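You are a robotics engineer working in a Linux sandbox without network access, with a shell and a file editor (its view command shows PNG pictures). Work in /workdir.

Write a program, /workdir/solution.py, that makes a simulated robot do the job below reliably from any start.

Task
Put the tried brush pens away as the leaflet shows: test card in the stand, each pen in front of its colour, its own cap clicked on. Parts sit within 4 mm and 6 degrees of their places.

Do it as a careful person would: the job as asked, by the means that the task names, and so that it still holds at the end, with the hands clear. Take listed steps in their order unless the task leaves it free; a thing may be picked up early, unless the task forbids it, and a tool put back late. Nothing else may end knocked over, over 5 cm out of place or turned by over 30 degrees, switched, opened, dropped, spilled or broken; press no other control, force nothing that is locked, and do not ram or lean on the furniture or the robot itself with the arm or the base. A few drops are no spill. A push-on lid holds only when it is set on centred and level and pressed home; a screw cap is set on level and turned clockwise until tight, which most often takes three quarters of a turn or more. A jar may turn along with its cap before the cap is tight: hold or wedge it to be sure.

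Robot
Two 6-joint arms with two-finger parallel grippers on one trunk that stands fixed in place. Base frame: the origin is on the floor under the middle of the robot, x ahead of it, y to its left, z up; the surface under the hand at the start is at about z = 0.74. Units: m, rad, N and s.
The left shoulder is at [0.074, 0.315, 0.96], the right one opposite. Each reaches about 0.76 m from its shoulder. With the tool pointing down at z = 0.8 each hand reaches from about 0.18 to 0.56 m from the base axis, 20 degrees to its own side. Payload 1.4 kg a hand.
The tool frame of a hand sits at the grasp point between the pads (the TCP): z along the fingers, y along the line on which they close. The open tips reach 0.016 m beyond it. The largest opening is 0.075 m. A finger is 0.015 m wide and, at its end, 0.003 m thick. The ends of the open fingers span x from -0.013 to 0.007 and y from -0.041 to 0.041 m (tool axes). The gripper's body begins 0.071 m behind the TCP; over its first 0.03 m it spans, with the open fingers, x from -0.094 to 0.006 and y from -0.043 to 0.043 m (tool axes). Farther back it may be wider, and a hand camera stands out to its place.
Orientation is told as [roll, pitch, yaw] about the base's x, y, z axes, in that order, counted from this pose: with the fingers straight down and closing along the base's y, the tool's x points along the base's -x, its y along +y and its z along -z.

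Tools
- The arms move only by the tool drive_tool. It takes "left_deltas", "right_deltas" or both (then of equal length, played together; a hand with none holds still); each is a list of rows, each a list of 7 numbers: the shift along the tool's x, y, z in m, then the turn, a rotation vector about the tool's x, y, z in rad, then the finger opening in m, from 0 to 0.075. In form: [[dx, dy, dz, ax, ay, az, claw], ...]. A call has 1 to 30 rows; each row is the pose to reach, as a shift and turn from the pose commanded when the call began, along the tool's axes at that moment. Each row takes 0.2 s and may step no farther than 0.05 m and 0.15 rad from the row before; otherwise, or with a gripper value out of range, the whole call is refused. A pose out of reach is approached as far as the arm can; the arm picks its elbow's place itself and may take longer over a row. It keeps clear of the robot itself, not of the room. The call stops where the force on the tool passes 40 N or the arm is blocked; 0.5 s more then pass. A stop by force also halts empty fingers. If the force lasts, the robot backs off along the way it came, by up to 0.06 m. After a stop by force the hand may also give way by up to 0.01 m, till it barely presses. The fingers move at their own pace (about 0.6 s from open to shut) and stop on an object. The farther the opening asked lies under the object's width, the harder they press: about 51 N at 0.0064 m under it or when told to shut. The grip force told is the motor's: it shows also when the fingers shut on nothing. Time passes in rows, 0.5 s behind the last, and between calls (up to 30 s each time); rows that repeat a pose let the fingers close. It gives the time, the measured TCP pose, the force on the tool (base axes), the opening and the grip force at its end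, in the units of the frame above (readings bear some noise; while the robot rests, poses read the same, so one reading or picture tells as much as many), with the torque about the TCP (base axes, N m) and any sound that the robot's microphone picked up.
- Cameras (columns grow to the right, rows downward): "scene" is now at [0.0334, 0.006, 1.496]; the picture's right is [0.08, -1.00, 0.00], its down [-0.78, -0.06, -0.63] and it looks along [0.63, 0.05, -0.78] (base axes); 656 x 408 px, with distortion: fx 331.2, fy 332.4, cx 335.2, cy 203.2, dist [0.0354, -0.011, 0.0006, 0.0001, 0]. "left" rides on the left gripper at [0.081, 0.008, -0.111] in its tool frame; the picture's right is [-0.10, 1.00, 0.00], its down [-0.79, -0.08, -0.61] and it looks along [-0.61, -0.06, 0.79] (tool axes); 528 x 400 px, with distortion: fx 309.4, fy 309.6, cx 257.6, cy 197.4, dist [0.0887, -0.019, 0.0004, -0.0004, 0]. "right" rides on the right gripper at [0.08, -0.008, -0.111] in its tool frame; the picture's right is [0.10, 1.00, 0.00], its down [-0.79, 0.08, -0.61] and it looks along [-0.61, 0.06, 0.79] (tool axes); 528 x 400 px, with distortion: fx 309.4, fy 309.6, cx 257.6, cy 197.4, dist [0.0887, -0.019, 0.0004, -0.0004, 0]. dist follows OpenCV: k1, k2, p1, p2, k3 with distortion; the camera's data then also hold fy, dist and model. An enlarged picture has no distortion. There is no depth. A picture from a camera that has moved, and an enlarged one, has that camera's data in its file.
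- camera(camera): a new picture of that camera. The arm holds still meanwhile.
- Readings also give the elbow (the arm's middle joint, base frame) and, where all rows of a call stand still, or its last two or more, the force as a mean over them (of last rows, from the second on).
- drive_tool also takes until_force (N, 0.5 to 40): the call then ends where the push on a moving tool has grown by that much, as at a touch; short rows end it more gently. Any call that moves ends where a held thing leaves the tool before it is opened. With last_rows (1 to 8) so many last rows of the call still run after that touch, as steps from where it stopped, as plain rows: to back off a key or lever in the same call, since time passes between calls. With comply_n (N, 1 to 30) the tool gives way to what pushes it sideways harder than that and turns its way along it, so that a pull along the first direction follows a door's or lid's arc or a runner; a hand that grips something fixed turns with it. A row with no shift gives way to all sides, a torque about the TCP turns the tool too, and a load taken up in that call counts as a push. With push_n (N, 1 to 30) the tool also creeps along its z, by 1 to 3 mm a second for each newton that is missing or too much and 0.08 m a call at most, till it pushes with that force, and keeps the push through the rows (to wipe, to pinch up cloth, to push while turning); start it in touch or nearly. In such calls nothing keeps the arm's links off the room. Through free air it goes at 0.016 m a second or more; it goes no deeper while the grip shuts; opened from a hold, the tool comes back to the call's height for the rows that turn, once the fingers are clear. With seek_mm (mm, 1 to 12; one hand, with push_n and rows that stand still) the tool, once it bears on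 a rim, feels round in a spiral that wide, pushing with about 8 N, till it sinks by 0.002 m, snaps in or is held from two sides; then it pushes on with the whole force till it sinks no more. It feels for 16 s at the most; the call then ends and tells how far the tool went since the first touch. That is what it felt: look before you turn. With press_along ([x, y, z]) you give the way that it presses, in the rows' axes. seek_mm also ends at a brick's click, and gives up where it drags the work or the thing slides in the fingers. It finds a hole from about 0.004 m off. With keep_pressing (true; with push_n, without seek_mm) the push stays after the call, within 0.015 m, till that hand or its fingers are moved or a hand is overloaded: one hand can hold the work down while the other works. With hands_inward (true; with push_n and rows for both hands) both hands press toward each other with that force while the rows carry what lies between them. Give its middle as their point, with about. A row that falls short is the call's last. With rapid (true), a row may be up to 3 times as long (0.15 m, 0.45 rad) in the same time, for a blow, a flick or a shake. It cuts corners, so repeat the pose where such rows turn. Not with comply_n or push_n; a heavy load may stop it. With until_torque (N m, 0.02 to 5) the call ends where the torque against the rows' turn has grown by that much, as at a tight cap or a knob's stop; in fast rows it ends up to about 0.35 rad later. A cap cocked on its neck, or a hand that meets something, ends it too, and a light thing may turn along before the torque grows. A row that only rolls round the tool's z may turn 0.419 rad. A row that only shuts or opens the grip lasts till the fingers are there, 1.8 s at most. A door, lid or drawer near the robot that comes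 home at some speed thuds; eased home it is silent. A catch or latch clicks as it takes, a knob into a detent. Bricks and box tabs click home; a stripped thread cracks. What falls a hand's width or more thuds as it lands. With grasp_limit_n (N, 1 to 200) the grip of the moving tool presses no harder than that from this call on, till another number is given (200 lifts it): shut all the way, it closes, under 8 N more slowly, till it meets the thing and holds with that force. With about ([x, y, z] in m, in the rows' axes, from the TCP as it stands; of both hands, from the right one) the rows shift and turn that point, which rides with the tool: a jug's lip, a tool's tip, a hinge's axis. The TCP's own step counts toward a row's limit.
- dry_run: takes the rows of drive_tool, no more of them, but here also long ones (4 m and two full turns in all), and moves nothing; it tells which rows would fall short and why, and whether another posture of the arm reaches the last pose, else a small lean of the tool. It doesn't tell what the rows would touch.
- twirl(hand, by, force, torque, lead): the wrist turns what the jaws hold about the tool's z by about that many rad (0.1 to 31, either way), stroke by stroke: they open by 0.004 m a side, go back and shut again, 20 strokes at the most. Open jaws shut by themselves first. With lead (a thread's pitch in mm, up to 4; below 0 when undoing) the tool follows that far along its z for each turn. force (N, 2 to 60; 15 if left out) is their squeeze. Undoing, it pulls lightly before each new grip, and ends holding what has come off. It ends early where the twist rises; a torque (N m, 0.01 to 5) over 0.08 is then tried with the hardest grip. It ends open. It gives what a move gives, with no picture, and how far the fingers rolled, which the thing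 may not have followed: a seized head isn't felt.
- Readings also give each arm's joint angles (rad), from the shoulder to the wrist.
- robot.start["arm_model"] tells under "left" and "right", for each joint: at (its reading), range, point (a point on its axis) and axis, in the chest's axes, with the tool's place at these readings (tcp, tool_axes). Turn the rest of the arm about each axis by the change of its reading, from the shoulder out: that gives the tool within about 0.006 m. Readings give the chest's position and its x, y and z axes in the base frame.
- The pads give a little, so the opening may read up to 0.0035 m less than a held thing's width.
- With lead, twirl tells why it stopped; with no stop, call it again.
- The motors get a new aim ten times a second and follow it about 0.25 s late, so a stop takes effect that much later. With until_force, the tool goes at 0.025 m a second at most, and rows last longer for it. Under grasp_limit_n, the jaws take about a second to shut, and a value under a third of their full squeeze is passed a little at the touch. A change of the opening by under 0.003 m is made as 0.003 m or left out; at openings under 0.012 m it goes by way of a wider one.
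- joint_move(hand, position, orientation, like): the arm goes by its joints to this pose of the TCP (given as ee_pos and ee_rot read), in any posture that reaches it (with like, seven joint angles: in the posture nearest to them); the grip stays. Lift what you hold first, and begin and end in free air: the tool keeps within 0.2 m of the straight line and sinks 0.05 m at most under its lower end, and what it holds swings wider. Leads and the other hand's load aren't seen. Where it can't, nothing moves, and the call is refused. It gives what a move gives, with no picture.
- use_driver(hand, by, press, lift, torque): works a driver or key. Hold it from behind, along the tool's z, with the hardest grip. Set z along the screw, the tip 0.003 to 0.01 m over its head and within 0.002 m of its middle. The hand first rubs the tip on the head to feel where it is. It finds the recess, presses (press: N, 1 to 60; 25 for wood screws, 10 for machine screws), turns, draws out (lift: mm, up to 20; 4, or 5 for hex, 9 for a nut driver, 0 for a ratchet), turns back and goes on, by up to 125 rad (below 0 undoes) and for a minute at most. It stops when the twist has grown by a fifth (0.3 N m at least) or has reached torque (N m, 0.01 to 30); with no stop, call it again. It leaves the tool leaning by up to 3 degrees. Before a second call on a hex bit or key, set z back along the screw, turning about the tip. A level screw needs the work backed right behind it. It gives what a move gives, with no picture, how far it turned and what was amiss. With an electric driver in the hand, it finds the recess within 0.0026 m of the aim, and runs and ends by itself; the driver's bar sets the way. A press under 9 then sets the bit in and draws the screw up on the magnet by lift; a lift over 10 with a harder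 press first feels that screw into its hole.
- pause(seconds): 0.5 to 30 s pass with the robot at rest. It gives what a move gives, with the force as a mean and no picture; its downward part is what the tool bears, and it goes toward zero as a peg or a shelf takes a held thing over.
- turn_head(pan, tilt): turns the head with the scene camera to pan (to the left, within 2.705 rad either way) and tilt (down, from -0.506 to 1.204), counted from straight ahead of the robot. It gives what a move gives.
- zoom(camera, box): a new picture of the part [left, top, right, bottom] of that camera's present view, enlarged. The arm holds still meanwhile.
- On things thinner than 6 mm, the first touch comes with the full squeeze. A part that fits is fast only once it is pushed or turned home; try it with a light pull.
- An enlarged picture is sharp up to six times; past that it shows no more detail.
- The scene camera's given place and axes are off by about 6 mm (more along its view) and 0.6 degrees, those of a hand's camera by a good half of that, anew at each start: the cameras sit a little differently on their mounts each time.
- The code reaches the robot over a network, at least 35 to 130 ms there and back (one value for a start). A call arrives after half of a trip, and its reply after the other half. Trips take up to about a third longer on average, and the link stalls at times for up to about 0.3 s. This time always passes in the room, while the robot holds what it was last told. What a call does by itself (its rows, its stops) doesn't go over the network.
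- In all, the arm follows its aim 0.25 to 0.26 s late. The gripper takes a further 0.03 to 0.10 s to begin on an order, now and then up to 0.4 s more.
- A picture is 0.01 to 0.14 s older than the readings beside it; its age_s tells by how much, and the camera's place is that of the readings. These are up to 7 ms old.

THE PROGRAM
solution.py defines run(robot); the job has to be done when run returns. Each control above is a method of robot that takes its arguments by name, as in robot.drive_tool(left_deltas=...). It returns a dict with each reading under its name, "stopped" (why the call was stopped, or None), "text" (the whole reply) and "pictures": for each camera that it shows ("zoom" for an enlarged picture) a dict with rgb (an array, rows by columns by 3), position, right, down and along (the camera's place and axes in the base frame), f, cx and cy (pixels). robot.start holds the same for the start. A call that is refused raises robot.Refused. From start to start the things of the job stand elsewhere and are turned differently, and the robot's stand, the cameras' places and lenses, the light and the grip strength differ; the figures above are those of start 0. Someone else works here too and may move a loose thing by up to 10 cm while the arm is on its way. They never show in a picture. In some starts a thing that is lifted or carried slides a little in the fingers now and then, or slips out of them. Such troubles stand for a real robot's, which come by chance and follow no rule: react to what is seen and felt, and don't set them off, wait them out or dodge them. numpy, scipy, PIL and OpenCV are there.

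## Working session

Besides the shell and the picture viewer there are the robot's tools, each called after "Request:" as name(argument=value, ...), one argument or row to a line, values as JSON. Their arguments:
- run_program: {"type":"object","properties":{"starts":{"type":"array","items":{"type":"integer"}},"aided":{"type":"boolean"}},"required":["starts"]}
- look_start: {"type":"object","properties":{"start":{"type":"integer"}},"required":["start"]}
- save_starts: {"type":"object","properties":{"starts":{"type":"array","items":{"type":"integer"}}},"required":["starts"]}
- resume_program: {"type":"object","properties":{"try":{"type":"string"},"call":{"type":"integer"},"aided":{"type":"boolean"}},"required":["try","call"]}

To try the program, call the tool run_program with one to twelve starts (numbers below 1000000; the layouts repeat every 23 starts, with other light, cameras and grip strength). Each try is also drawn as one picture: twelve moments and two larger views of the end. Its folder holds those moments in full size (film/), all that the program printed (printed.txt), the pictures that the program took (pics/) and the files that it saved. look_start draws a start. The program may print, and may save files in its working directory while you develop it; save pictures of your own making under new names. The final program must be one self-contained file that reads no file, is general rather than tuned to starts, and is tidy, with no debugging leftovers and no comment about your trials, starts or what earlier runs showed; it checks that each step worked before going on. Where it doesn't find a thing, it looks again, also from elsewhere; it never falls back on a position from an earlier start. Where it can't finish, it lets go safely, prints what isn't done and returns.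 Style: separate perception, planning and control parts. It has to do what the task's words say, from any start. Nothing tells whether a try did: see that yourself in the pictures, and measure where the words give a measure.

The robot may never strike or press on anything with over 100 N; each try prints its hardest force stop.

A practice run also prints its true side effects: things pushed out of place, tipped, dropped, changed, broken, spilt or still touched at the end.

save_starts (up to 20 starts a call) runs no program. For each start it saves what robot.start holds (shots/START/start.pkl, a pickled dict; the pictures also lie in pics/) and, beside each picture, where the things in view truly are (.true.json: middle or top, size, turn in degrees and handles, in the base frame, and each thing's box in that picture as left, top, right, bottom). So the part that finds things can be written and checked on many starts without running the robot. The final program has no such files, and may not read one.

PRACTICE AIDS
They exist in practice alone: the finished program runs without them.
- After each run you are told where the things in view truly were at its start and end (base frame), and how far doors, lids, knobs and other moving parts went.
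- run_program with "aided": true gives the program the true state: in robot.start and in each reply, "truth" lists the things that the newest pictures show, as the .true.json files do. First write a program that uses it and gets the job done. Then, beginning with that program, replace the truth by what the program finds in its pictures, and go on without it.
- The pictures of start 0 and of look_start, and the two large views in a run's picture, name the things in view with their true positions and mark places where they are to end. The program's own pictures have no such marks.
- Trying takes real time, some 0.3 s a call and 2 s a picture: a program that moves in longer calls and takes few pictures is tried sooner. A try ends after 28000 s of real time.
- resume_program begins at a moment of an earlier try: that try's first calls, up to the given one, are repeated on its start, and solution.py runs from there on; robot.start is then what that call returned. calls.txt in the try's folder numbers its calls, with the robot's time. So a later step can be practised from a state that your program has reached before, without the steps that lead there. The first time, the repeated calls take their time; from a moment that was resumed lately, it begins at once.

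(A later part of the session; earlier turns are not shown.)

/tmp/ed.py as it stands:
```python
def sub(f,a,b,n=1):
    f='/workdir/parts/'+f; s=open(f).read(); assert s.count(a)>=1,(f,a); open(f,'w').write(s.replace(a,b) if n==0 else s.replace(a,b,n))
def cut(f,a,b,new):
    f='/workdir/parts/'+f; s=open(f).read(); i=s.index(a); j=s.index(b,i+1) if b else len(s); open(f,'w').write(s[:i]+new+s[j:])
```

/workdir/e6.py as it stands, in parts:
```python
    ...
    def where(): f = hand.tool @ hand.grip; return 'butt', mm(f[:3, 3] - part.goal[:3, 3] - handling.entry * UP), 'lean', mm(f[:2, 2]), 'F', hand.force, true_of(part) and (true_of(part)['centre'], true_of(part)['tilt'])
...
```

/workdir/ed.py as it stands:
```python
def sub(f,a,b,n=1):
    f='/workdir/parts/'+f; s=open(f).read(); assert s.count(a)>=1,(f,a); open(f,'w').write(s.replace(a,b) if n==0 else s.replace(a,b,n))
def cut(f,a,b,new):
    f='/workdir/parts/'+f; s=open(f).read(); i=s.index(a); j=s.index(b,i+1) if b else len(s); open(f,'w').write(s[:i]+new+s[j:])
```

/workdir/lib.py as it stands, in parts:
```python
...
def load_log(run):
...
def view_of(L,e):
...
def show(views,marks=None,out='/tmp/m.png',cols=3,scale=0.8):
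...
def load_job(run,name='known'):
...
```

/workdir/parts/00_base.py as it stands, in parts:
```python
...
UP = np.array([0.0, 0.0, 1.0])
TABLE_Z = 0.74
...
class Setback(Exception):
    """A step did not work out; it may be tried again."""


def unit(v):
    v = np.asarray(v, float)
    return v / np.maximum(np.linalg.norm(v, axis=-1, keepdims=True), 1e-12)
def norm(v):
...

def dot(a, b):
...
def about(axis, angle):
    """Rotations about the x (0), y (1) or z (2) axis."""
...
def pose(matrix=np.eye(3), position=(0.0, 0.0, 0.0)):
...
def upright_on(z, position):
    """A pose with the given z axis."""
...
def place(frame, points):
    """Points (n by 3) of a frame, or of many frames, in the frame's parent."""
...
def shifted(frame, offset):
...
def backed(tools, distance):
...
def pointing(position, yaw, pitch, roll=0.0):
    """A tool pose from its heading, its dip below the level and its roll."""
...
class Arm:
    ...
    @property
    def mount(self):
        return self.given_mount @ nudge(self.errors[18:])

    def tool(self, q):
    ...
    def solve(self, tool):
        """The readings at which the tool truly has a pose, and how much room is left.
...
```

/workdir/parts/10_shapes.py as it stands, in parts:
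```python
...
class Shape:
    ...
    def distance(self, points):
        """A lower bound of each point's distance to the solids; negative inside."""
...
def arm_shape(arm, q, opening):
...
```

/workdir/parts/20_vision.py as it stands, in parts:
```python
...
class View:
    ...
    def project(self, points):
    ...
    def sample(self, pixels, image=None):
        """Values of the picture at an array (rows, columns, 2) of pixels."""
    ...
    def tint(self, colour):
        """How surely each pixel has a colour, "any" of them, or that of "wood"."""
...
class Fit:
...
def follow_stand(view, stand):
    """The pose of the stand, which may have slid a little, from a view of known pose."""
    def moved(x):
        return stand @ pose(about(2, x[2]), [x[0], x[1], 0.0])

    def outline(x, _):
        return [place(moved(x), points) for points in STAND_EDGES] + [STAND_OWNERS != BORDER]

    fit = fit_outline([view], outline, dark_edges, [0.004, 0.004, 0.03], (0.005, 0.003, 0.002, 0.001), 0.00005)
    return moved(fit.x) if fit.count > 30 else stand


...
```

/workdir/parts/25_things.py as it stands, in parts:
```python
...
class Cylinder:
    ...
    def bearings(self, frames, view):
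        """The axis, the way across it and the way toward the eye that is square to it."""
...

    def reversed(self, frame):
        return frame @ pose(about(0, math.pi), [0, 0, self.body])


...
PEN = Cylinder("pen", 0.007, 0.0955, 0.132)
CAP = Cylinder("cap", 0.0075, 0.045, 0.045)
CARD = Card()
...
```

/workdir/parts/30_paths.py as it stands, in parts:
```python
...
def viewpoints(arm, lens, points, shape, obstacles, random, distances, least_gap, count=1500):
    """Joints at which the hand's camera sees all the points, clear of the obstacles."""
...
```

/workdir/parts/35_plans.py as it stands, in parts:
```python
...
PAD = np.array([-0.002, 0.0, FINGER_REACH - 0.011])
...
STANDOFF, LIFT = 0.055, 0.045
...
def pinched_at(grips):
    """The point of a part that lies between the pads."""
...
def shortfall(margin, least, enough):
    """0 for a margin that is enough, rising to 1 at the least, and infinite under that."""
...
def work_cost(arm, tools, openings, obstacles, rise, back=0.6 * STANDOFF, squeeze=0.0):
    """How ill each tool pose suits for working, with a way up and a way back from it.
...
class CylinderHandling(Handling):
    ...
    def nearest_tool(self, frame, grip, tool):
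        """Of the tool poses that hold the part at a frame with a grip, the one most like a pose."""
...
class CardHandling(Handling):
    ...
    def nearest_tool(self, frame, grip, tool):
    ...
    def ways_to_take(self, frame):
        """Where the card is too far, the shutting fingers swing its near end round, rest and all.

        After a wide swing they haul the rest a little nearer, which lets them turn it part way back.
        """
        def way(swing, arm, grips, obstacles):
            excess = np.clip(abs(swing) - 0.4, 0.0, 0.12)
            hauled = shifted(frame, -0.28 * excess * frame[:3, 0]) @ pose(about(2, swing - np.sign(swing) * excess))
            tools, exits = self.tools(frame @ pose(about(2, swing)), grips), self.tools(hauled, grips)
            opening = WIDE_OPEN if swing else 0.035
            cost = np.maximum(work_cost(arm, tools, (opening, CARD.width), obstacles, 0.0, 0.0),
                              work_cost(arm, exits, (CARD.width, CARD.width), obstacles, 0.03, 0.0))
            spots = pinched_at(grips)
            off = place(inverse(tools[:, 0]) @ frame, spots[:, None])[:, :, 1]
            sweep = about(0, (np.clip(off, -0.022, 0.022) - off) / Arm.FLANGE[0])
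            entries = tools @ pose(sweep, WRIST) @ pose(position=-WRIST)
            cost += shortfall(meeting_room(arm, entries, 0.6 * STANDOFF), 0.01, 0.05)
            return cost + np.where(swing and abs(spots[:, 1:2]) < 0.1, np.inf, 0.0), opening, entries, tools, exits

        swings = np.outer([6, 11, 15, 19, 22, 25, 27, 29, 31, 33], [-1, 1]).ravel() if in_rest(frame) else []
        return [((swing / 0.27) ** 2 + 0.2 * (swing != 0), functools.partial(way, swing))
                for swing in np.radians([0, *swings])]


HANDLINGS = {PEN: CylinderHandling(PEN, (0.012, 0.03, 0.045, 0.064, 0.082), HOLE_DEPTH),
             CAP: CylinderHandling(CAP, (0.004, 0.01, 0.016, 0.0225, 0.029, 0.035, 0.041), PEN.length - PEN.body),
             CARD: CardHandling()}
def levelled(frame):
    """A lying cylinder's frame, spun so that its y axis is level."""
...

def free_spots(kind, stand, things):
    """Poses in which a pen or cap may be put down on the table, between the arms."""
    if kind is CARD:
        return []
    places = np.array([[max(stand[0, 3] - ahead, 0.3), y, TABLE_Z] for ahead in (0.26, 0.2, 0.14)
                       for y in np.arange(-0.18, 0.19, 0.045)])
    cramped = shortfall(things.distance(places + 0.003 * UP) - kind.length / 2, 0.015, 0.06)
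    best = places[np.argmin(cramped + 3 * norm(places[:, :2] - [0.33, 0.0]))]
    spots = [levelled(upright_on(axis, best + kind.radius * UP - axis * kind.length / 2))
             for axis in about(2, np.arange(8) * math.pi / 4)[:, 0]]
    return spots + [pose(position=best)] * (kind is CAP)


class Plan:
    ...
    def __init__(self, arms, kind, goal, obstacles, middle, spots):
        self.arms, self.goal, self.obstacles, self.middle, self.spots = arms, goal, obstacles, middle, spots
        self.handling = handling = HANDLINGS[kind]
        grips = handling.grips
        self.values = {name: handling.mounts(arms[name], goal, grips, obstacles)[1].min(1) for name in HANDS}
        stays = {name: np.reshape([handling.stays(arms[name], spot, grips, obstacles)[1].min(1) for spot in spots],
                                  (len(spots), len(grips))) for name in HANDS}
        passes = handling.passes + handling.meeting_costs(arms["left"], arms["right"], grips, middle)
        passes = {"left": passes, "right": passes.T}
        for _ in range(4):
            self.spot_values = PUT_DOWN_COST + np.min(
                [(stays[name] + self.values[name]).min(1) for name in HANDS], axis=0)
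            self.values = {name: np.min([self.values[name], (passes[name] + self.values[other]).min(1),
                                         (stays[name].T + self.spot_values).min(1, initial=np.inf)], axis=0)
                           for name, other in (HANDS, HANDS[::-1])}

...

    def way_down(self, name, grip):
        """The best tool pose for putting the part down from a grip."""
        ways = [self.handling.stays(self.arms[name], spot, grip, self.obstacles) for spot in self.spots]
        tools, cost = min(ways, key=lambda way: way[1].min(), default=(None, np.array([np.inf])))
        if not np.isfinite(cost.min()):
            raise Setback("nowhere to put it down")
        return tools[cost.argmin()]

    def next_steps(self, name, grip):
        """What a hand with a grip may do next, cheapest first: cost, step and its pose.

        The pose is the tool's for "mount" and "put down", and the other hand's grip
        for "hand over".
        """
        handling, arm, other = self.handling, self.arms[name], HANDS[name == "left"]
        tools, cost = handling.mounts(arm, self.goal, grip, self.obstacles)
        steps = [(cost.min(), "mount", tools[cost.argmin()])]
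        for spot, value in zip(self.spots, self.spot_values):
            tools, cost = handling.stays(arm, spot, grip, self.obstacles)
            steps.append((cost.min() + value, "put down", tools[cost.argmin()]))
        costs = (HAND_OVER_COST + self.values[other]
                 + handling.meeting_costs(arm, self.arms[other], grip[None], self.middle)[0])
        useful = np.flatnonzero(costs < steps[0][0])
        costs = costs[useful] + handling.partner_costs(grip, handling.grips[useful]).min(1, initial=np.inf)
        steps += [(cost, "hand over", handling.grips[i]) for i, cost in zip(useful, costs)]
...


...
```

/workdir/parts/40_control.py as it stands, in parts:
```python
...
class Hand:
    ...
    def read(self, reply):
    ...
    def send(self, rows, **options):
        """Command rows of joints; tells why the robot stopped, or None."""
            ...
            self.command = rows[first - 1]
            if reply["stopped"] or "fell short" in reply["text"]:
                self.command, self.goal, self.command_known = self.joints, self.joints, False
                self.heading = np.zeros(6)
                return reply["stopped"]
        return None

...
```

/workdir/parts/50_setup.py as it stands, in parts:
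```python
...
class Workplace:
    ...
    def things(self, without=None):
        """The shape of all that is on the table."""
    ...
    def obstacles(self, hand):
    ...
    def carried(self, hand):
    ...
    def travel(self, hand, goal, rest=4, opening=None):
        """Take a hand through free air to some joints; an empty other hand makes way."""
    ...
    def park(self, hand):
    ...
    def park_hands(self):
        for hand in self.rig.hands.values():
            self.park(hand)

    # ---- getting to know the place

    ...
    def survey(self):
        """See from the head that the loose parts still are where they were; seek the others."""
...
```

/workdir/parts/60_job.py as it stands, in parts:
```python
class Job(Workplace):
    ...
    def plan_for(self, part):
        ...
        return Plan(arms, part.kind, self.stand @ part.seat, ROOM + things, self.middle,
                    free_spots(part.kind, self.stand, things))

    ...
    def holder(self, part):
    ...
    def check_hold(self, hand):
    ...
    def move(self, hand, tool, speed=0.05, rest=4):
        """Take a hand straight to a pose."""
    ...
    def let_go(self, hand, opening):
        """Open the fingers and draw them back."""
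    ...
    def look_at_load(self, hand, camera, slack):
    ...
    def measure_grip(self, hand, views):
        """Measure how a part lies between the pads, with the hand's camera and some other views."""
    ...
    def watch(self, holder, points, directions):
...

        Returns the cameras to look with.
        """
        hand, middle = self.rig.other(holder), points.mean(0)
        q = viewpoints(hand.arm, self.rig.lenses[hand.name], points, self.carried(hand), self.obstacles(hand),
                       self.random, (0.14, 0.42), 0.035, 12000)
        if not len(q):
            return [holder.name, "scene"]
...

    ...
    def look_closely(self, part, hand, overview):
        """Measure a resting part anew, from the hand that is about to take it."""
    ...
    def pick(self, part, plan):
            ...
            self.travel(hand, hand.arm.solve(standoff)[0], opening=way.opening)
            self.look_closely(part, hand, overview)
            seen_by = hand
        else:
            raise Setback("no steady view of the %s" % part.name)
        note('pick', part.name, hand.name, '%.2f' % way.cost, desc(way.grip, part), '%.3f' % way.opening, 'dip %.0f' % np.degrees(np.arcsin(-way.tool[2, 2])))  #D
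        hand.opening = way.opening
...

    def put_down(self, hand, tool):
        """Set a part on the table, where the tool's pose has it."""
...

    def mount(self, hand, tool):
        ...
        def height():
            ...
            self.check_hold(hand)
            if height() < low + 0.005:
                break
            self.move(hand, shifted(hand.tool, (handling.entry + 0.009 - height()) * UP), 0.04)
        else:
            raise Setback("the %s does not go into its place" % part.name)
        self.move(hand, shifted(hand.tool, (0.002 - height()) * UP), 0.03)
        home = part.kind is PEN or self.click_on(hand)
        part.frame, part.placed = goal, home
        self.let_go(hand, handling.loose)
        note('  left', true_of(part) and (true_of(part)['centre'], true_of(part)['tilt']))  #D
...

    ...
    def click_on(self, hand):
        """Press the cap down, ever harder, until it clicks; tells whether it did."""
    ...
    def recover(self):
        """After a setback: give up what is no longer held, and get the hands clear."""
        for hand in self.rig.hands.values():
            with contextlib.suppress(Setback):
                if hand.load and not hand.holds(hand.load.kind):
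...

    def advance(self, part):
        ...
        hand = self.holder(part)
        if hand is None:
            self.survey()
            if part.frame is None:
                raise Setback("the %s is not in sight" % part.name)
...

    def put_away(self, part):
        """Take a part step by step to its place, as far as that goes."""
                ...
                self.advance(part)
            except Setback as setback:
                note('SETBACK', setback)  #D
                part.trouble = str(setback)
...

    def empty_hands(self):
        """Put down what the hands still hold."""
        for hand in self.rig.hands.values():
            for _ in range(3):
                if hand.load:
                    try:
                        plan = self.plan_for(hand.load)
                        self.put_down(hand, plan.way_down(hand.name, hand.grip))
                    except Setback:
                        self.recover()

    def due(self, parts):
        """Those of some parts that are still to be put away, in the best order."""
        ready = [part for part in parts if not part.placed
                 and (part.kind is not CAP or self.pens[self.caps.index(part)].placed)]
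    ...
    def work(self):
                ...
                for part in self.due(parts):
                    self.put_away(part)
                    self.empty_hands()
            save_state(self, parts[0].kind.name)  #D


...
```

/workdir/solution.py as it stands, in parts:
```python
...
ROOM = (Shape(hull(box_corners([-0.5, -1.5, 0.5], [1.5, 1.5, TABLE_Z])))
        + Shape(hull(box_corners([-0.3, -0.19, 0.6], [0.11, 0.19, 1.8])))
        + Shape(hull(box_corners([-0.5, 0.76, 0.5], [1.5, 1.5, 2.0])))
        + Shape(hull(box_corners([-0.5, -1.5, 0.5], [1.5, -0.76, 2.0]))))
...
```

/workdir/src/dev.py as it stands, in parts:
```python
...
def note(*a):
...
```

```bash
cd /workdir && python3 - <<'E'
exec(open('lib.py').read())
import re,collections
C=collections.Counter();K=collections.Counter()
for s in (0,5,7,10,13,21):
    L=load_log('018_start%d'%s)
    for c in L['calls']:
        K.update(c['r'].keys())
        for line in c['r'].get('text','').split('\n'):
            if re.match(r'^(left|right)_|^time|^chest|^head|^\{',line): continue
            C[c['control']+': '+re.sub(r'-?\d+(\.\d+)?','N',line)[:260]]+=1
for k,v in C.most_common(): print(v,k)
print(K)
E
python3 sync.py 018_start0 018_start21 018_start7 018_start5 018_start10 018_start13 | cut -c1-140 | head -30
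```

```text
1601 zoom: N times; it has an f, cx and cy of its own
1105 drive_tool: right joints allow a turn about the tool's z of: [N, N]
1038 drive_tool: left joints allow a turn about the tool's z of: [N, N]
28 drive_tool: heard: snap
23 drive_tool: the left forearm leant on something, up to N N
5 drive_tool: left hand out of reach, approached as far as the arm can: row N (row N: the arm would meet the other arm; short by N m and N rad)
2 drive_tool: right hand out of reach, approached as far as the arm can: row N (row N: the arm would meet the other arm; short by N m and N rad)
1 drive_tool: heard: thud
1 drive_tool: heard: thud, thud, thud
Counter({'stopped': 3756, 'text': 3756, 'truth': 3756, 'time': 2155, 'left_ee_pos': 2155, 'left_ee_rot': 2155, 'left_ft_force': 2155, 'left_torque': 2155, 'left_width': 2155, 'left_finger_force': 2155, 'left_joint angles': 2155, 'left_elbow': 2155, 'right_ee_pos': 2155, 'right_ee_rot': 2155, 'right_ft_force': 2155, 'right_torque': 2155, 'right_width': 2155, 'right_finger_force': 2155, 'right_joint angles': 2155, 'right_elbow': 2155, 'chest position': 2155, 'chest axes': 2155, 'head pan, tilt': 2155, 'left_mean force': 1371, 'right_mean force': 1371, "right joints allow a turn about the tool's z of": 1105, "left joints allow a turn about the tool's z of": 1038, '6.04 times; it has an f, cx and cy of its own': 101, '6.03 times; it has an f, cx and cy of its own': 91, '6.06 times; it has an f, cx and cy of its own': 73, '5.98 times; it has an f, cx and cy of its own': 55, '6.05 times; it has an f, cx and cy of its own': 50, '6.09 times; it has an f, cx and cy of its own': 43, '5.97 times; it has an f, cx and cy of its own': 34, 'heard': 30, '6.01 times; it has an f, cx and cy of its own': 30, '6.07 times; it has an f, cx and cy of its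 own': 28, '6.08 times; it has an f, cx and cy of its own': 28, '1.60 times; it has an f, cx and cy of its own': 26, '5.35 times; it has an f, cx and cy of its own': 23, 'the left forearm leant on something, up to 6 N': 20, '6.00 times; it has an f, cx and cy of its own': 18, '5.69 times; it has an f, cx and cy of its own': 17, '5.99 times; it has an f, cx and cy of its own': 17, '5.82 times; it has an f, cx and cy of its own': 17, '2.41 times; it has an f, cx and cy of its own': 15, '3.67 times; it has an f, cx and cy of its own': 14, '5.48 times; it has an f, cx and cy of its own': 14, '2.08 times; it has an f, cx and cy of its own': 13, '2.73 times; it has an f, cx and cy of its own': 13, '5.37 times; it has an f, cx and cy of its own': 13, '2.82 times; it has an f, cx and cy of its own': 12, '1.56 times; it has an f, cx and cy of its own': 12, '1.51 times; it has an f, cx and cy of its own': 12, '3.18 times; it has an f, cx and cy of its own': 12, '6.02 times; it has an f, cx and cy of its own': 11, '3.51 times; it has an f, cx and cy of its own': 10, '1.47 times; it has an f, cx and cy of its own': 10, '2.12 times; it has an f, cx and cy of its own': 10, '3.02 times; it has an f, cx and cy of its own': 10, '1.57 times; it has an f, cx and cy of its own': 9, '2.00 times; it has an f, cx and cy of its own': 9, '2.18 times; it has an f, cx and cy of its own': 9, '4.80 times; it has an f, cx and cy of its own': 9, '2.01 times; it has an f, cx and cy of its own': 9, '1.74 times; it has an f, cx and cy of its own': 8, '1.82 times; it has an f, cx and cy of its own': 8, '6.11 times; it has an f, cx and cy of its own': 8, '1.59 times; it has an f, cx and cy of its own': 8, '1.43 times; it has an f, cx and cy of its own': 8, '1.46 times; it has an f, cx and cy of its own': 8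, '2.02 times; it has an f, cx and cy of its own': 8, '6.10 times; it has an f, cx and cy of its own': 7, '1.15 times; it has an f, cx and cy of its own': 7, '1.94 times; it has an f, cx and cy of its own': 7, '1.86 times; it has an f, cx and cy of its own': 7, '1.83 times; it has an f, cx and cy of its own': 7, '1.73 times; it has an f, cx and cy of its own': 7, '2.63 times; it has an f, cx and cy of its own': 7, '1.79 times; it has an f, cx and cy of its own': 7, '2.77 times; it has an f, cx and cy of its own': 7, '2.21 times; it has an f, cx and cy of its own': 6, '1.44 times; it has an f, cx and cy of its own': 6, '1.64 times; it has an f, cx and cy of its own': 6, '1.88 times; it has an f, cx and cy of its own': 6, '2.20 times; it has an f, cx and cy of its own': 6, '1.58 times; it has an f, cx and cy of its own': 6, '1.96 times; it has an f, cx and cy of its own': 6, '1.53 times; it has an f, cx and cy of its own': 6, '2.24 times; it has an f, cx and cy of its own': 6, '1.89 times; it has an f, cx and cy of its own': 6, '2.54 times; it has an f, cx and cy of its own': 6, '1.97 times; it has an f, cx and cy of its own': 6, '2.27 times; it has an f, cx and cy of its own': 6, '1.61 times; it has an f, cx and cy of its own': 6, '2.64 times; it has an f, cx and cy of its own': 6, '4.69 times; it has an f, cx and cy of its own': 6, '4.49 times; it has an f, cx and cy of its own': 6, '2.13 times; it has an f, cx and cy of its own': 6, '2.25 times; it has an f, cx and cy of its own': 5, '1.62 times; it has an f, cx and cy of its own': 5, '1.81 times; it has an f, cx and cy of its own': 5, '1.54 times; it has an f, cx and cy of its own': 5, '1.13 times; it has an f, cx and cy of its own': 5, '1.14 times; it has an f, cx and cy of its own': 5, '2.39 times; it has an f, cx and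 cy of its own': 5, '2.33 times; it has an f, cx and cy of its own': 5, '3.55 times; it has an f, cx and cy of its own': 5, '2.50 times; it has an f, cx and cy of its own': 5, '1.50 times; it has an f, cx and cy of its own': 5, 'left hand out of reach, approached as far as the arm can': 5, '2.34 times; it has an f, cx and cy of its own': 5, '2.30 times; it has an f, cx and cy of its own': 5, '1.93 times; it has an f, cx and cy of its own': 5, '2.15 times; it has an f, cx and cy of its own': 5, '2.71 times; it has an f, cx and cy of its own': 5, '2.66 times; it has an f, cx and cy of its own': 5, '4.72 times; it has an f, cx and cy of its own': 5, '1.65 times; it has an f, cx and cy of its own': 5, '1.66 times; it has an f, cx and cy of its own': 5, '2.44 times; it has an f, cx and cy of its own': 4, '1.63 times; it has an f, cx and cy of its own': 4, '1.48 times; it has an f, cx and cy of its own': 4, '2.22 times; it has an f, cx and cy of its own': 4, '5.92 times; it has an f, cx and cy of its own': 4, '2.28 times; it has an f, cx and cy of its own': 4, '2.06 times; it has an f, cx and cy of its own': 4, '2.10 times; it has an f, cx and cy of its own': 4, '5.59 times; it has an f, cx and cy of its own': 4, '1.55 times; it has an f, cx and cy of its own': 4, '2.16 times; it has an f, cx and cy of its own': 4, '2.37 times; it has an f, cx and cy of its own': 4, '2.56 times; it has an f, cx and cy of its own': 4, '2.75 times; it has an f, cx and cy of its own': 4, '3.31 times; it has an f, cx and cy of its own': 4, '3.29 times; it has an f, cx and cy of its own': 4, '1.92 times; it has an f, cx and cy of its own': 4, '1.16 times; it has an f, cx and cy of its own': 4, '2.19 times; it has an f, cx and cy of its own': 4, '2.62 times; it has an f, cx and cy of its own': 4, '1.78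 times; it has an f, cx and cy of its own': 4, '2.80 times; it has an f, cx and cy of its own': 4, '2.69 times; it has an f, cx and cy of its own': 4, '1.91 times; it has an f, cx and cy of its own': 4, '2.11 times; it has an f, cx and cy of its own': 4, '2.04 times; it has an f, cx and cy of its own': 4, '5.12 times; it has an f, cx and cy of its own': 3, '3.23 times; it has an f, cx and cy of its own': 3, '5.87 times; it has an f, cx and cy of its own': 3, '2.26 times; it has an f, cx and cy of its own': 3, '1.95 times; it has an f, cx and cy of its own': 3, '1.99 times; it has an f, cx and cy of its own': 3, '2.17 times; it has an f, cx and cy of its own': 3, '1.85 times; it has an f, cx and cy of its own': 3, '1.75 times; it has an f, cx and cy of its own': 3, '1.98 times; it has an f, cx and cy of its own': 3, '3.44 times; it has an f, cx and cy of its own': 3, '3.39 times; it has an f, cx and cy of its own': 3, '3.34 times; it has an f, cx and cy of its own': 3, '2.59 times; it has an f, cx and cy of its own': 3, '2.23 times; it has an f, cx and cy of its own': 3, '2.32 times; it has an f, cx and cy of its own': 3, '1.71 times; it has an f, cx and cy of its own': 3, '3.04 times; it has an f, cx and cy of its own': 3, '3.58 times; it has an f, cx and cy of its own': 3, '2.05 times; it has an f, cx and cy of its own': 3, '3.15 times; it has an f, cx and cy of its own': 3, '2.88 times; it has an f, cx and cy of its own': 3, '3.61 times; it has an f, cx and cy of its own': 3, '1.84 times; it has an f, cx and cy of its own': 3, '1.70 times; it has an f, cx and cy of its own': 3, '1.80 times; it has an f, cx and cy of its own': 3, '3.01 times; it has an f, cx and cy of its own': 3, '5.30 times; it has an f, cx and cy of its own': 3, '1.20 times; it has an f, cx and cy of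 its own': 3, '3.52 times; it has an f, cx and cy of its own': 3, '2.74 times; it has an f, cx and cy of its own': 3, '5.77 times; it has an f, cx and cy of its own': 3, '5.57 times; it has an f, cx and cy of its own': 3, '5.24 times; it has an f, cx and cy of its own': 3, '1.29 times; it has an f, cx and cy of its own': 2, '5.76 times; it has an f, cx and cy of its own': 2, '2.86 times; it has an f, cx and cy of its own': 2, '3.42 times; it has an f, cx and cy of its own': 2, '1.12 times; it has an f, cx and cy of its own': 2, '2.09 times; it has an f, cx and cy of its own': 2, '3.41 times; it has an f, cx and cy of its own': 2, '3.49 times; it has an f, cx and cy of its own': 2, '2.51 times; it has an f, cx and cy of its own': 2, '3.21 times; it has an f, cx and cy of its own': 2, '2.61 times; it has an f, cx and cy of its own': 2, '2.35 times; it has an f, cx and cy of its own': 2, '2.38 times; it has an f, cx and cy of its own': 2, '2.31 times; it has an f, cx and cy of its own': 2, '2.36 times; it has an f, cx and cy of its own': 2, '2.67 times; it has an f, cx and cy of its own': 2, '3.96 times; it has an f, cx and cy of its own': 2, '2.81 times; it has an f, cx and cy of its own': 2, '3.54 times; it has an f, cx and cy of its own': 2, '4.05 times; it has an f, cx and cy of its own': 2, '2.03 times; it has an f, cx and cy of its own': 2, '2.60 times; it has an f, cx and cy of its own': 2, '1.40 times; it has an f, cx and cy of its own': 2, '2.40 times; it has an f, cx and cy of its own': 2, '2.43 times; it has an f, cx and cy of its own': 2, '3.75 times; it has an f, cx and cy of its own': 2, '2.57 times; it has an f, cx and cy of its own': 2, '2.68 times; it has an f, cx and cy of its own': 2, '1.42 times; it has an f, cx and cy of its own': 2, '1.36 times; it has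 an f, cx and cy of its own': 2, '1.90 times; it has an f, cx and cy of its own': 2, '3.20 times; it has an f, cx and cy of its own': 2, '4.76 times; it has an f, cx and cy of its own': 2, 'right hand out of reach, approached as far as the arm can': 2, '1.27 times; it has an f, cx and cy of its own': 2, '5.83 times; it has an f, cx and cy of its own': 2, '4.63 times; it has an f, cx and cy of its own': 2, '2.29 times; it has an f, cx and cy of its own': 2, '1.19 times; it has an f, cx and cy of its own': 2, '5.44 times; it has an f, cx and cy of its own': 2, '2.46 times; it has an f, cx and cy of its own': 2, '3.00 times; it has an f, cx and cy of its own': 2, '3.11 times; it has an f, cx and cy of its own': 2, '5.14 times; it has an f, cx and cy of its own': 2, '2.52 times; it has an f, cx and cy of its own': 2, '3.97 times; it has an f, cx and cy of its own': 2, '5.38 times; it has an f, cx and cy of its own': 2, '1.87 times; it has an f, cx and cy of its own': 2, '4.13 times; it has an f, cx and cy of its own': 2, '3.46 times; it has an f, cx and cy of its own': 2, '1.22 times; it has an f, cx and cy of its own': 2, '2.89 times; it has an f, cx and cy of its own': 2, '5.45 times; it has an f, cx and cy of its own': 2, '4.71 times; it has an f, cx and cy of its own': 2, 'the left forearm leant on something, up to 5 N': 2, '4.56 times; it has an f, cx and cy of its own': 1, '1.11 times; it has an f, cx and cy of its own': 1, '1.39 times; it has an f, cx and cy of its own': 1, '2.72 times; it has an f, cx and cy of its own': 1, '5.46 times; it has an f, cx and cy of its own': 1, '5.85 times; it has an f, cx and cy of its own': 1, '2.76 times; it has an f, cx and cy of its own': 1, '6.12 times; it has an f, cx and cy of its own': 1, '3.40 times; it has an f, cx and cy of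 its own': 1, '3.60 times; it has an f, cx and cy of its own': 1, '3.33 times; it has an f, cx and cy of its own': 1, '3.94 times; it has an f, cx and cy of its own': 1, '3.64 times; it has an f, cx and cy of its own': 1, '2.49 times; it has an f, cx and cy of its own': 1, '3.12 times; it has an f, cx and cy of its own': 1, '3.85 times; it has an f, cx and cy of its own': 1, '1.45 times; it has an f, cx and cy of its own': 1, '1.37 times; it has an f, cx and cy of its own': 1, '1.34 times; it has an f, cx and cy of its own': 1, '2.90 times; it has an f, cx and cy of its own': 1, '3.47 times; it has an f, cx and cy of its own': 1, '3.35 times; it has an f, cx and cy of its own': 1, '3.08 times; it has an f, cx and cy of its own': 1, '2.92 times; it has an f, cx and cy of its own': 1, '5.31 times; it has an f, cx and cy of its own': 1, '1.77 times; it has an f, cx and cy of its own': 1, '1.69 times; it has an f, cx and cy of its own': 1, '1.31 times; it has an f, cx and cy of its own': 1, '4.40 times; it has an f, cx and cy of its own': 1, '5.47 times; it has an f, cx and cy of its own': 1, '4.52 times; it has an f, cx and cy of its own': 1, '3.37 times; it has an f, cx and cy of its own': 1, '1.21 times; it has an f, cx and cy of its own': 1, '2.58 times; it has an f, cx and cy of its own': 1, '2.45 times; it has an f, cx and cy of its own': 1, '4.00 times; it has an f, cx and cy of its own': 1, '2.53 times; it has an f, cx and cy of its own': 1, '3.79 times; it has an f, cx and cy of its own': 1, '2.42 times; it has an f, cx and cy of its own': 1, '2.85 times; it has an f, cx and cy of its own': 1, '4.57 times; it has an f, cx and cy of its own': 1, '2.83 times; it has an f, cx and cy of its own': 1, '5.61 times; it has an f, cx and cy of its own': 1, '5.66 times; it has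 an f, cx and cy of its own': 1, '3.57 times; it has an f, cx and cy of its own': 1, '5.93 times; it has an f, cx and cy of its own': 1, '5.33 times; it has an f, cx and cy of its own': 1, '2.91 times; it has an f, cx and cy of its own': 1, '5.90 times; it has an f, cx and cy of its own': 1, '1.67 times; it has an f, cx and cy of its own': 1, '5.91 times; it has an f, cx and cy of its own': 1, '2.96 times; it has an f, cx and cy of its own': 1, '5.16 times; it has an f, cx and cy of its own': 1, '5.11 times; it has an f, cx and cy of its own': 1, '1.18 times; it has an f, cx and cy of its own': 1, '4.06 times; it has an f, cx and cy of its own': 1, '3.53 times; it has an f, cx and cy of its own': 1, '1.33 times; it has an f, cx and cy of its own': 1, '3.10 times; it has an f, cx and cy of its own': 1, '5.53 times; it has an f, cx and cy of its own': 1, '3.50 times; it has an f, cx and cy of its own': 1, '3.89 times; it has an f, cx and cy of its own': 1, '3.99 times; it has an f, cx and cy of its own': 1, '2.70 times; it has an f, cx and cy of its own': 1, '2.07 times; it has an f, cx and cy of its own': 1, '2.55 times; it has an f, cx and cy of its own': 1, '3.05 times; it has an f, cx and cy of its own': 1, '1.35 times; it has an f, cx and cy of its own': 1, '3.71 times; it has an f, cx and cy of its own': 1, '3.09 times; it has an f, cx and cy of its own': 1, '4.82 times; it has an f, cx and cy of its own': 1, '1.76 times; it has an f, cx and cy of its own': 1, '1.23 times; it has an f, cx and cy of its own': 1, '2.95 times; it has an f, cx and cy of its own': 1, '3.62 times; it has an f, cx and cy of its own': 1, 'the left forearm leant on something, up to 7 N': 1, '1.68 times; it has an f, cx and cy of its own': 1, '5.60 times; it has an f, cx and cy of its own': 1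, '4.23 times; it has an f, cx and cy of its own': 1, '4.18 times; it has an f, cx and cy of its own': 1, '4.33 times; it has an f, cx and cy of its own': 1, '2.14 times; it has an f, cx and cy of its own': 1, '1.72 times; it has an f, cx and cy of its own': 1, '4.44 times; it has an f, cx and cy of its own': 1, '1.52 times; it has an f, cx and cy of its own': 1, '4.45 times; it has an f, cx and cy of its own': 1})
018_start0 left #592 off 17 [-0.027 -0.025  0.014 -0.019 -0.016 -0.014] prev 569
018_start21 left #345 off 74 [ 0.006 -0.138 -0.093  0.227  0.039 -0.016] prev 317
018_start10 right #549 off 20 [-0.02  -0.068  0.04   0.024  0.022 -0.037] prev 545
```

```bash
cd /workdir && python3 - <<'E'
exec(open('lib.py').read())
for s in (0,5,7,10,13,21):
    L=load_log('018_start%d'%s)
    lean=[c['n'] for c in L['calls'] if 'leant' in c['r']['text']]
    if lean: print(s,'lean',lean)
    for c in L['calls']:
        for l in c['r']['text'].split('\n'):
            if 'out of reach' in l: print(s,c['n'],l[:10],l[-50:])
E
grep -n "^#3[12][0-9] " runs/018_start21/notes.txt | cut -c1-150
```

```text
0 568 left hand   meet the other arm; short by 0.006 m and 0.0 rad)
7 573 right hand  meet the other arm; short by 0.006 m and 0.0 rad)
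10 546 right hand  meet the other arm; short by 0.005 m and 0.0 rad)
21 lean [318, 319, 320, 321, 322, 323, 324, 325, 326, 327, 328, 329, 330, 331, 332, 333, 334, 335, 336, 337, 338, 339, 340]
21 318 left hand   meet the other arm; short by 0.003 m and 0.0 rad)
21 319 left hand  eet the other arm; short by 0.003 m and 0.017 rad)
21 321 left hand  eet the other arm; short by 0.004 m and 0.017 rad)
21 323 left hand  eet the other arm; short by 0.006 m and 0.035 rad)
118:#313 662s   sight l0.6:52/65 s0.6:0/0 r0.3:29/74 2 [ 0.6 -0.3  0.3  0.5 -2.7  0.3] err[ 1  1 -3] tilt 0.3/1
119:#315 667s   down [ 0.  -0.   0.5] [ 0.4 -0.3 -0.1] [-0.7 -0.4  1.2]
120:#318 673s   left ([0.532, 0.093, 0.817], 0)
121:#318 673s DONE orange pen True ([0.532, 0.093, 0.817], 0)
122:#318 673s SETBACK no clear way for the left hand
123:#319 674s SETBACK no clear way for the left hand
124:#320 675s SETBACK no clear way for the left hand
125:#321 676s DONE yellow pen False ([0.41, 0.204, 0.76], 90)
126:#321 676s SETBACK no clear way for the left hand
127:#322 678s SETBACK no clear way for the left hand
128:#323 679s SETBACK no clear way for the left hand
129:#324 680s DONE green pen False ([0.444, 0.32, 0.76], 90)
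130:#324 680s SETBACK no clear way for the left hand
131:#325 681s SETBACK no clear way for the left hand
132:#326 683s SETBACK no clear way for the left hand
133:#327 684s DONE blue pen False ([0.399, 0.166, 0.76], 90)
134:#327 684s SETBACK no clear way for the left hand
135:#328 685s SETBACK no clear way for the left hand
136:#329 687s SETBACK no clear way for the left hand
```

```bash
cd /workdir && grep -h -A1 "press" runs/018_start1[03]/notes.txt | cut -c1-110 | head -24; grep -c "DONE.*cap True" runs/018*/notes.txt; grep -h "DONE.*cap" runs/018*/notes.txt | awk '{print $6,$9,$10}' | sort | uniq -c
```

```text
#363 778s   press 10 [ 1.7  1.6 12.6] [] ([0.581, 0.001, 0.871], 1)
#364 779s   press 16 [ 0.9  1.3 17.6] ['snap'] ([0.58, 0.001, 0.87], 1)
#367 785s   left ([0.582, 0.001, 0.87], 0)
--
#398 852s   press 10 [-1.5 -1.4 12.8] [] ([0.583, -0.081, 0.871], 0)
#399 853s   press 16 [ 1.3  0.9 19.5] ['snap'] ([0.582, -0.082, 0.87], 0)
#402 858s   left ([0.582, -0.083, 0.87], 0)
--
#427 914s   press 10 [-0.9 -0.7 11.1] [] ([0.58, -0.124, 0.871], 0)
#428 916s   press 16 [ 2.3  0.5 17.6] ['snap'] ([0.582, -0.124, 0.87], 0)
#431 921s   left ([0.582, -0.125, 0.87], 0)
--
#457 983s   press 10 [ 0.  -1.1 11.7] [] ([0.582, 0.086, 0.871], 0)
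#458 985s   press 16 [-0.1 -0.9 15. ] ['snap'] ([0.581, 0.086, 0.87], 1)
#461 990s   left ([0.582, 0.086, 0.87], 0)
--
#514 1102s   press 10 [ 1.2  1.  12.9] ['snap'] ([0.582, 0.045, 0.87], 1)
#517 1108s   left ([0.582, 0.043, 0.87], 0)
--
#543 1166s   press 10 [-2.6 -1.6 11.6] ['snap'] ([0.581, -0.04, 0.87], 2)
#546 1171s   left ([0.582, -0.041, 0.87], 0)
--
#421 851s   press 10 [ 2.1 -0.5 12.4] [] ([0.531, 0.033, 0.871], 2)
#422 852s   press 16 [ 2.7  1.1 18.9] ['snap'] ([0.532, 0.036, 0.87], 2)
runs/018_start0/notes.txt:5
runs/018_start10/notes.txt:6
runs/018_start13/notes.txt:6
runs/018_start21/notes.txt:1
runs/018_start5/notes.txt:6
runs/018_start7/notes.txt:4
      6 False 0.756], 90)
     28 True 0.87], 0)
```

```bash
cd /workdir && python3 - <<'E'
from ed import *
# control: falling short
sub('40_control.py','''            if reply["stopped"] or "fell short" in reply["text"]:
                self.command, self.goal, self.command_known = self.joints, self.joints, False
                self.heading = np.zeros(6)
                return reply["stopped"]
''','''            if reply["stopped"] or "out of reach" in reply["text"]:
                self.command, self.goal, self.command_known = self.joints, self.joints, False
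                self.heading = np.zeros(6)
                return reply["stopped"] or "it cannot get there"
''')
# card entry
cut('35_plans.py','''            spots = pinched_at(grips)
            off =''','''        swings = np.outer''','''            spots = place(frame, pinched_at(grips))[:, None]
            aside = np.clip(dot(spots - tools[..., :3, 3], tools[..., :3, 1]), -0.022, 0.022)
            yaws = np.sign(swing) * np.linspace(0.0, 0.4, 6 if swing else 1)
            entries = (pose(about(2, yaws) @ tools[..., :3, :3], spots)
                       @ pose(position=-PAD - aside[..., None] * [0, 1, 0] - 0.004 * min(abs(swing) / 0.4, 1) * UP))
            cost = cost + abs(yaws) + 0.5 * work_cost(arm, entries, (opening, opening), obstacles, 0.0)
            cost += np.where(swing and abs(pinched_at(grips)[:, 1:2]) < 0.1, np.inf, 0.0)
            return cost, opening, *np.broadcast_arrays(entries, tools, exits)

''')
cut('35_plans.py','    def way_down(self','    def next_steps','')
sub('35_plans.py','''def free_spots(kind, stand, things):
    """Poses in which a pen or cap may be put down on the table, between the arms."""
    if kind is CARD:
        return []
    places = np.array([[max(stand[0, 3] - ahead, 0.3), y, TABLE_Z] for ahead in (0.26, 0.2, 0.14)
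                       for y in np.arange(-0.18, 0.19, 0.045)])
    cramped = shortfall(things.distance(places + 0.003 * UP) - kind.length / 2, 0.015, 0.06)
    best = places[np.argmin(cramped + 3 * norm(places[:, :2] - [0.33, 0.0]))]
    spots = [levelled(upright_on(axis, best + kind.radius * UP - axis * kind.length / 2))
             for axis in about(2, np.arange(8) * math.pi / 4)[:, 0]]
    return spots + [pose(position=best)] * (kind is CAP)
''','''def free_place(kind, stand, things):
    """A point on the table between the arms with room for a part."""
    places = np.array([[max(stand[0, 3] - ahead, 0.3), y, TABLE_Z] for ahead in (0.26, 0.2, 0.14)
                       for y in np.arange(-0.18, 0.19, 0.045)])
    room = things.distance(places + 0.003 * UP) - np.ptp(kind.corners, axis=0).max() / 2
    return places[np.argmin(20 * np.maximum(0.06 - room, 0) + 3 * norm(places[:, :2] - [0.33, 0.0]))]


def free_spots(kind, point):
    """Poses in which a pen or cap may be put down at a point, to be taken anew."""
    if kind is CARD:
        return []
    spots = [levelled(upright_on(axis, point + kind.radius * UP - axis * kind.length / 2))
             for axis in about(2, np.arange(8) * math.pi / 4)[:, 0]]
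    return spots + [pose(position=point)] * (kind is CAP)


def way_down(arm, kind, grip, point, obstacles, random, count=3000):
    """A tool pose that holds a part on the table at a point, as flat as the grip allows."""
    tools = pointing(np.zeros(3), *random.uniform([-2.5, 0.0, -2.0], [2.5, 1.8, 2.0], (count, 3)).T)
    corners = place(tools @ grip, kind.corners)
    middles, lowest = corners.mean(1), corners[..., 2].min(1)
    tools = shifted(tools, point - np.c_[middles[:, :2], lowest])
    cost = 100 * (middles[:, 2] - lowest) + work_cost(arm, tools, (HANDLINGS[kind].wide, kind.width), obstacles, LIFT)
    if not np.isfinite(cost.min()):
        raise Setback("nowhere to put it down")
    return tools[cost.argmin()]
''')
sub('60_job.py',"free_spots(part.kind, self.stand, things))","free_spots(part.kind, free_place(part.kind, self.stand, things)))")
cut('60_job.py','    def empty_hands','    def due','''    def empty_hands(self):
        """Put down what the hands still hold."""
        for hand in list(self.rig.hands.values()) * 3:
            if hand.load:
                try:
                    point = free_place(hand.load.kind, self.stand, self.things())
                    self.set_down(hand, way_down(hand.arm, hand.load.kind, hand.grip, point,
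                                                 ROOM + self.things(), self.random))
                except TROUBLES:
                    self.recover()
        if any(hand.load for hand in self.rig.hands.values()):
            raise Setback("a hand cannot put down what it holds")

''')
cut('60_job.py','    def put_down','    def mount','''    def set_down(self, hand, tool):
        """Lower a held part onto the table, to a pose of the tool, and let it go."""
        part = hand.load
        self.travel(hand, hand.arm.solve(shifted(tool, 0.03 * UP))[0])
        self.move(hand, shifted(tool, -0.001 * UP), 0.03)
        part.frame = None if part.kind is CARD else tool @ hand.grip
        self.let_go(hand, HANDLINGS[part.kind].wide)

    def put_down(self, hand, tool):
        """Set a part on the table where the tool's pose has it, to take it anew."""
        spot = tool @ hand.grip
        self.travel(hand, hand.arm.solve(shifted(tool, 0.03 * UP))[0])
        self.check_hold(hand)
        self.measure_grip(hand, [self.look_at_load(hand, "scene", 0.003)])
        self.set_down(hand, HANDLINGS[hand.load.kind].nearest_tool(spot, hand.grip, tool))
        return True

''')
sub('60_job.py','''        if hand is None:
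            self.survey()''','''        if hand is None:
            self.empty_hands()
            self.survey()''')
sub('60_job.py','''                    self.put_away(part)
                    self.empty_hands()
''','''                    self.put_away(part)
''')
sub('60_job.py',"except Setback as setback:\n                note","except TROUBLES as setback:\n                note")
sub('60_job.py',"note('SETBACK', setback)","note('SETBACK', setback, '' if isinstance(setback, Setback) else traceback.format_exc()[-600:])")
sub('60_job.py',"with contextlib.suppress(Setback):","with contextlib.suppress(*TROUBLES):")
sub('00_base.py','''    """A step did not work out; it may be tried again."""
''','''    """A step did not work out; it may be tried again."""


TROUBLES = (Setback, ValueError, ArithmeticError)
''')
# pick: steady view
sub('60_job.py','''        for _ in range(4):
            way = plan.best_pick''','''        for looks_left in (3, 2, 1, 0):
            way = plan.best_pick''')
sub('60_job.py','''            self.look_closely(part, hand, overview)
            seen_by = hand
        else:
            raise Setback("no steady view of the %s" % part.name)
''','''            if looks_left < 2 and seen_by is hand:
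                break
            self.look_closely(part, hand, overview)
            seen_by = hand
''')
# watcher keeps clear of the holder's later poses
sub('60_job.py','''        q = viewpoints(hand.arm, self.rig.lenses[hand.name], points, self.carried(hand), self.obstacles(hand),
                       self.random, (0.14, 0.42), 0.035, 12000)
''','''        seated = shifted(holder.tool, -0.045 * UP)
        later = [arm_shape(holder.arm, holder.arm.solve(tool)[0], 0.04) for tool in (seated, backed(seated, STANDOFF))]
        q = viewpoints(hand.arm, self.rig.lenses[hand.name], points, self.carried(hand),
                       sum(later, self.obstacles(hand)), self.random, (0.14, 0.42), 0.035, 12000)
''')
sub('60_job.py','''        Returns the cameras to look with.''','''        It stays out of the holder's way down and back. Returns the cameras to look with.''')
# mount: press inside the attempts
sub('60_job.py','''            if height() < low + 0.005:
                break
''','''            if height() < low + 0.005:
                self.move(hand, shifted(hand.tool, (0.002 - height()) * UP), 0.03)
                if part.kind is PEN or self.click_on(hand):
                    break
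''')
sub('60_job.py','''        self.move(hand, shifted(hand.tool, (0.002 - height()) * UP), 0.03)
        home = part.kind is PEN or self.click_on(hand)
        part.frame, part.placed = goal, home
''','''        part.frame, part.placed = goal, True
''')
sub('50_setup.py','''        for hand in self.rig.hands.values():
            self.park(hand)

    # ---- getting''','''        """Park both hands, the higher one first unless it is hemmed in."""
        first, second = sorted(self.rig.hands.values(), key=lambda hand: -hand.tool[2, 3])
        with contextlib.suppress(Setback):
            self.park(first)
        self.park(second)
        self.park(first)

    # ---- getting''')
E
OMP_NUM_THREADS=1 timeout 560 python3 t16.py card
```

```text
0 ly113 z85 a-45 f+1(1.0) M0.3
1 ry113 z85 a-45 f-1(7.8) >y0 z12 a180 f+1 >y-92 z115 a70 f-1 M3.1
2 ry113 z85 a-60 f+1(5.8) >y70 z112 a15 f+1 >y0 z12 a-150 f-1 >y92 z115 a-80 f+1 M0.0
3 ry115 z115 a-70 f+1(7.0) >y-113 z12 a165 f-1 >y-92 z115 a85 f-1 M2.0
4 ry-115 z115 a75 f-1(2.8) M0.1
5 ry115 z115 a-70 f+1(11.3) >y70 z112 a30 f-1 >y0 z12 a180 f-1 >y92 z115 a-85 f+1 M2.3
6 ly115 z115 a-70 f+1(5.2) >y0 z12 a-150 f-1 >y70 z112 a-45 f+1 M1.4
7 ry-113 z85 a45 f-1(1.1) M0.1
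8 ry-115 z115 a70 f-1(0.3) M0.0
9 ry-92 z115 a85 f-1(0.5) M0.1
10 ry-115 z115 a75 f-1(2.9) M0.8
11 ry-115 z115 a75 f-1(1.0) M0.3
12 ly115 z115 a-75 f+1(2.0) M0.2
13 ly115 z115 a-75 f+1(3.9) M0.0
14 ry-113 z85 a45 f-1(1.5) M0.0
15 ry-92 z115 a80 f-1(0.4) M0.0
16 ly115 z115 a-70 f+1(1.6) M0.0
17 ry115 z115 a-70 f+1(7.4) >y-113 z12 a165 f-1 >y-92 z115 a85 f-1 M2.0
18 ry-113 z85 a45 f-1(0.8) M0.1
19 ry113 z85 a-45 f-1(5.5) >y0 z12 a180 f+1 >y-92 z115 a70 f-1 M0.0
20 ry115 z115 a-75 f+1(10.9) >y70 z112 a30 f-1 >y0 z12 a180 f-1 >y92 z115 a-85 f+1 M2.3
21 ry115 z115 a-70 f+1(5.9) >y-113 z12 a165 f-1 >y-115 z115 a60 f-1 M0.0
22 ry115 z115 a-70 f+1(6.7) >y-113 z12 a165 f-1 >y-113 z85 a60 f-1 M0.8
```

```bash
cd /workdir && python3 - <<'E'
from ed import *
sub('20_vision.py','''    """The pose of the stand, which may have slid a little, from a view of known pose."""''','''    """The pose of the stand, which may have slid a little, from a view of known pose; or None."""''')
sub('20_vision.py',"return moved(fit.x) if fit.count > 30 else stand","return moved(fit.x) if fit.count > 30 else None")
sub('25_things.py','''    def reversed(self, frame):''','''    def shows_seated(self, frame, view, colour):
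        """Whether its colour shows where it stands clear of the stand and of the card's squares."""
        _, side, toward = self.bearings(frame, view)
        heights = np.linspace(0.035, 0.055, 8) if self.length > self.body else np.linspace(0.011, 0.019, 8)
        angles = np.linspace(-0.7, 0.7, 5)[:, None]
        points = place(frame, np.outer(heights, UP))[:, None] + self.radius * (
            np.cos(angles) * toward + np.sin(angles) * side)
        return view.sample(view.project(points), view.tint(colour)).mean()

    def reversed(self, frame):''')
E
cat > t17.py <<'E'
exec(open('lib.py').read())
for s in (0,5,7,10,13,21):
    L=load_log('018_start%d'%s);j=load_job('018_start%d'%s)
    ns=[int(l.split()[0][1:]) for l in open(L['dir']+'/notes.txt') if ' stand ' in l]
    R={(k,t):[] for k in('pen','cap') for t in (0,1)}
    T={}
    for c in L['calls']:
        for x in c['r'].get('truth') or []: T[x['name']]=x
        if c['n'] not in ns: continue
        e=next(v for v in L['views'] if v['n']==c['n']);v=view_of(L,e)
        for p in j.pens+j.caps:
            x=T[{'pen':'%s brush pen','cap':'%s pen cap'}[p.kind.name]%p.colour];F=j.stand@p.seat
            there=x['tilt']<5 and x['centre'][2]>0.81
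            R[p.kind.name,int(there)].append(p.kind.shows_seated(F,v,p.colour))
    print(s,{k:(len(v),'%.2f'%(min(v) if k[1] else max(v))) for k,v in R.items() if v})
E
python3 t17.py
```

```text
0 {('pen', 0): (27, '0.00'), ('pen', 1): (105, '0.45'), ('cap', 0): (77, '0.02'), ('cap', 1): (55, '0.99')}
5 {('pen', 0): (75, '0.00'), ('pen', 1): (51, '0.47'), ('cap', 0): (111, '0.00'), ('cap', 1): (15, '1.00')}
7 {('pen', 0): (53, '0.00'), ('pen', 1): (25, '0.30'), ('cap', 0): (72, '0.02'), ('cap', 1): (6, '1.00')}
10 {('pen', 0): (27, '0.00'), ('pen', 1): (51, '0.40'), ('cap', 0): (63, '0.09'), ('cap', 1): (15, '1.00')}
13 {('pen', 0): (33, '0.00'), ('pen', 1): (63, '0.40'), ('cap', 0): (78, '0.01'), ('cap', 1): (18, '1.00')}
21 {('pen', 0): (113, '0.00'), ('pen', 1): (31, '0.25'), ('cap', 0): (135, '0.02'), ('cap', 1): (9, '1.00')}
```

```bash
cd /workdir && cat > t17b.py <<'E'
exec(open('lib.py').read())
V=[];P=[]
for s in (21,7):
    L=load_log('018_start%d'%s);j=load_job('018_start%d'%s)
    ns=[int(l.split()[0][1:]) for l in open(L['dir']+'/notes.txt') if ' stand ' in l]
    v=view_of(L,next(v for v in L['views'] if v['n']==ns[-1]));V.append(v)
    print([round(float(p.kind.shows_seated(j.stand@p.seat,v,p.colour)),2) for p in j.pens])
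    P.append(np.vstack([place(j.stand@p.seat,[[-.007,0,.035],[-.007,0,.055]]) for p in j.pens]))
show(V,lambda k,v:[(P[k],(0,0,0))],cols=2,scale=1)
E
python3 t17b.py
```

```text
[0.83, 0.26, 0.0, 0.0, 0.0, 0.0]
[0.8, 0.31, 0.0, 0.31, 0.4, 0.0]
```

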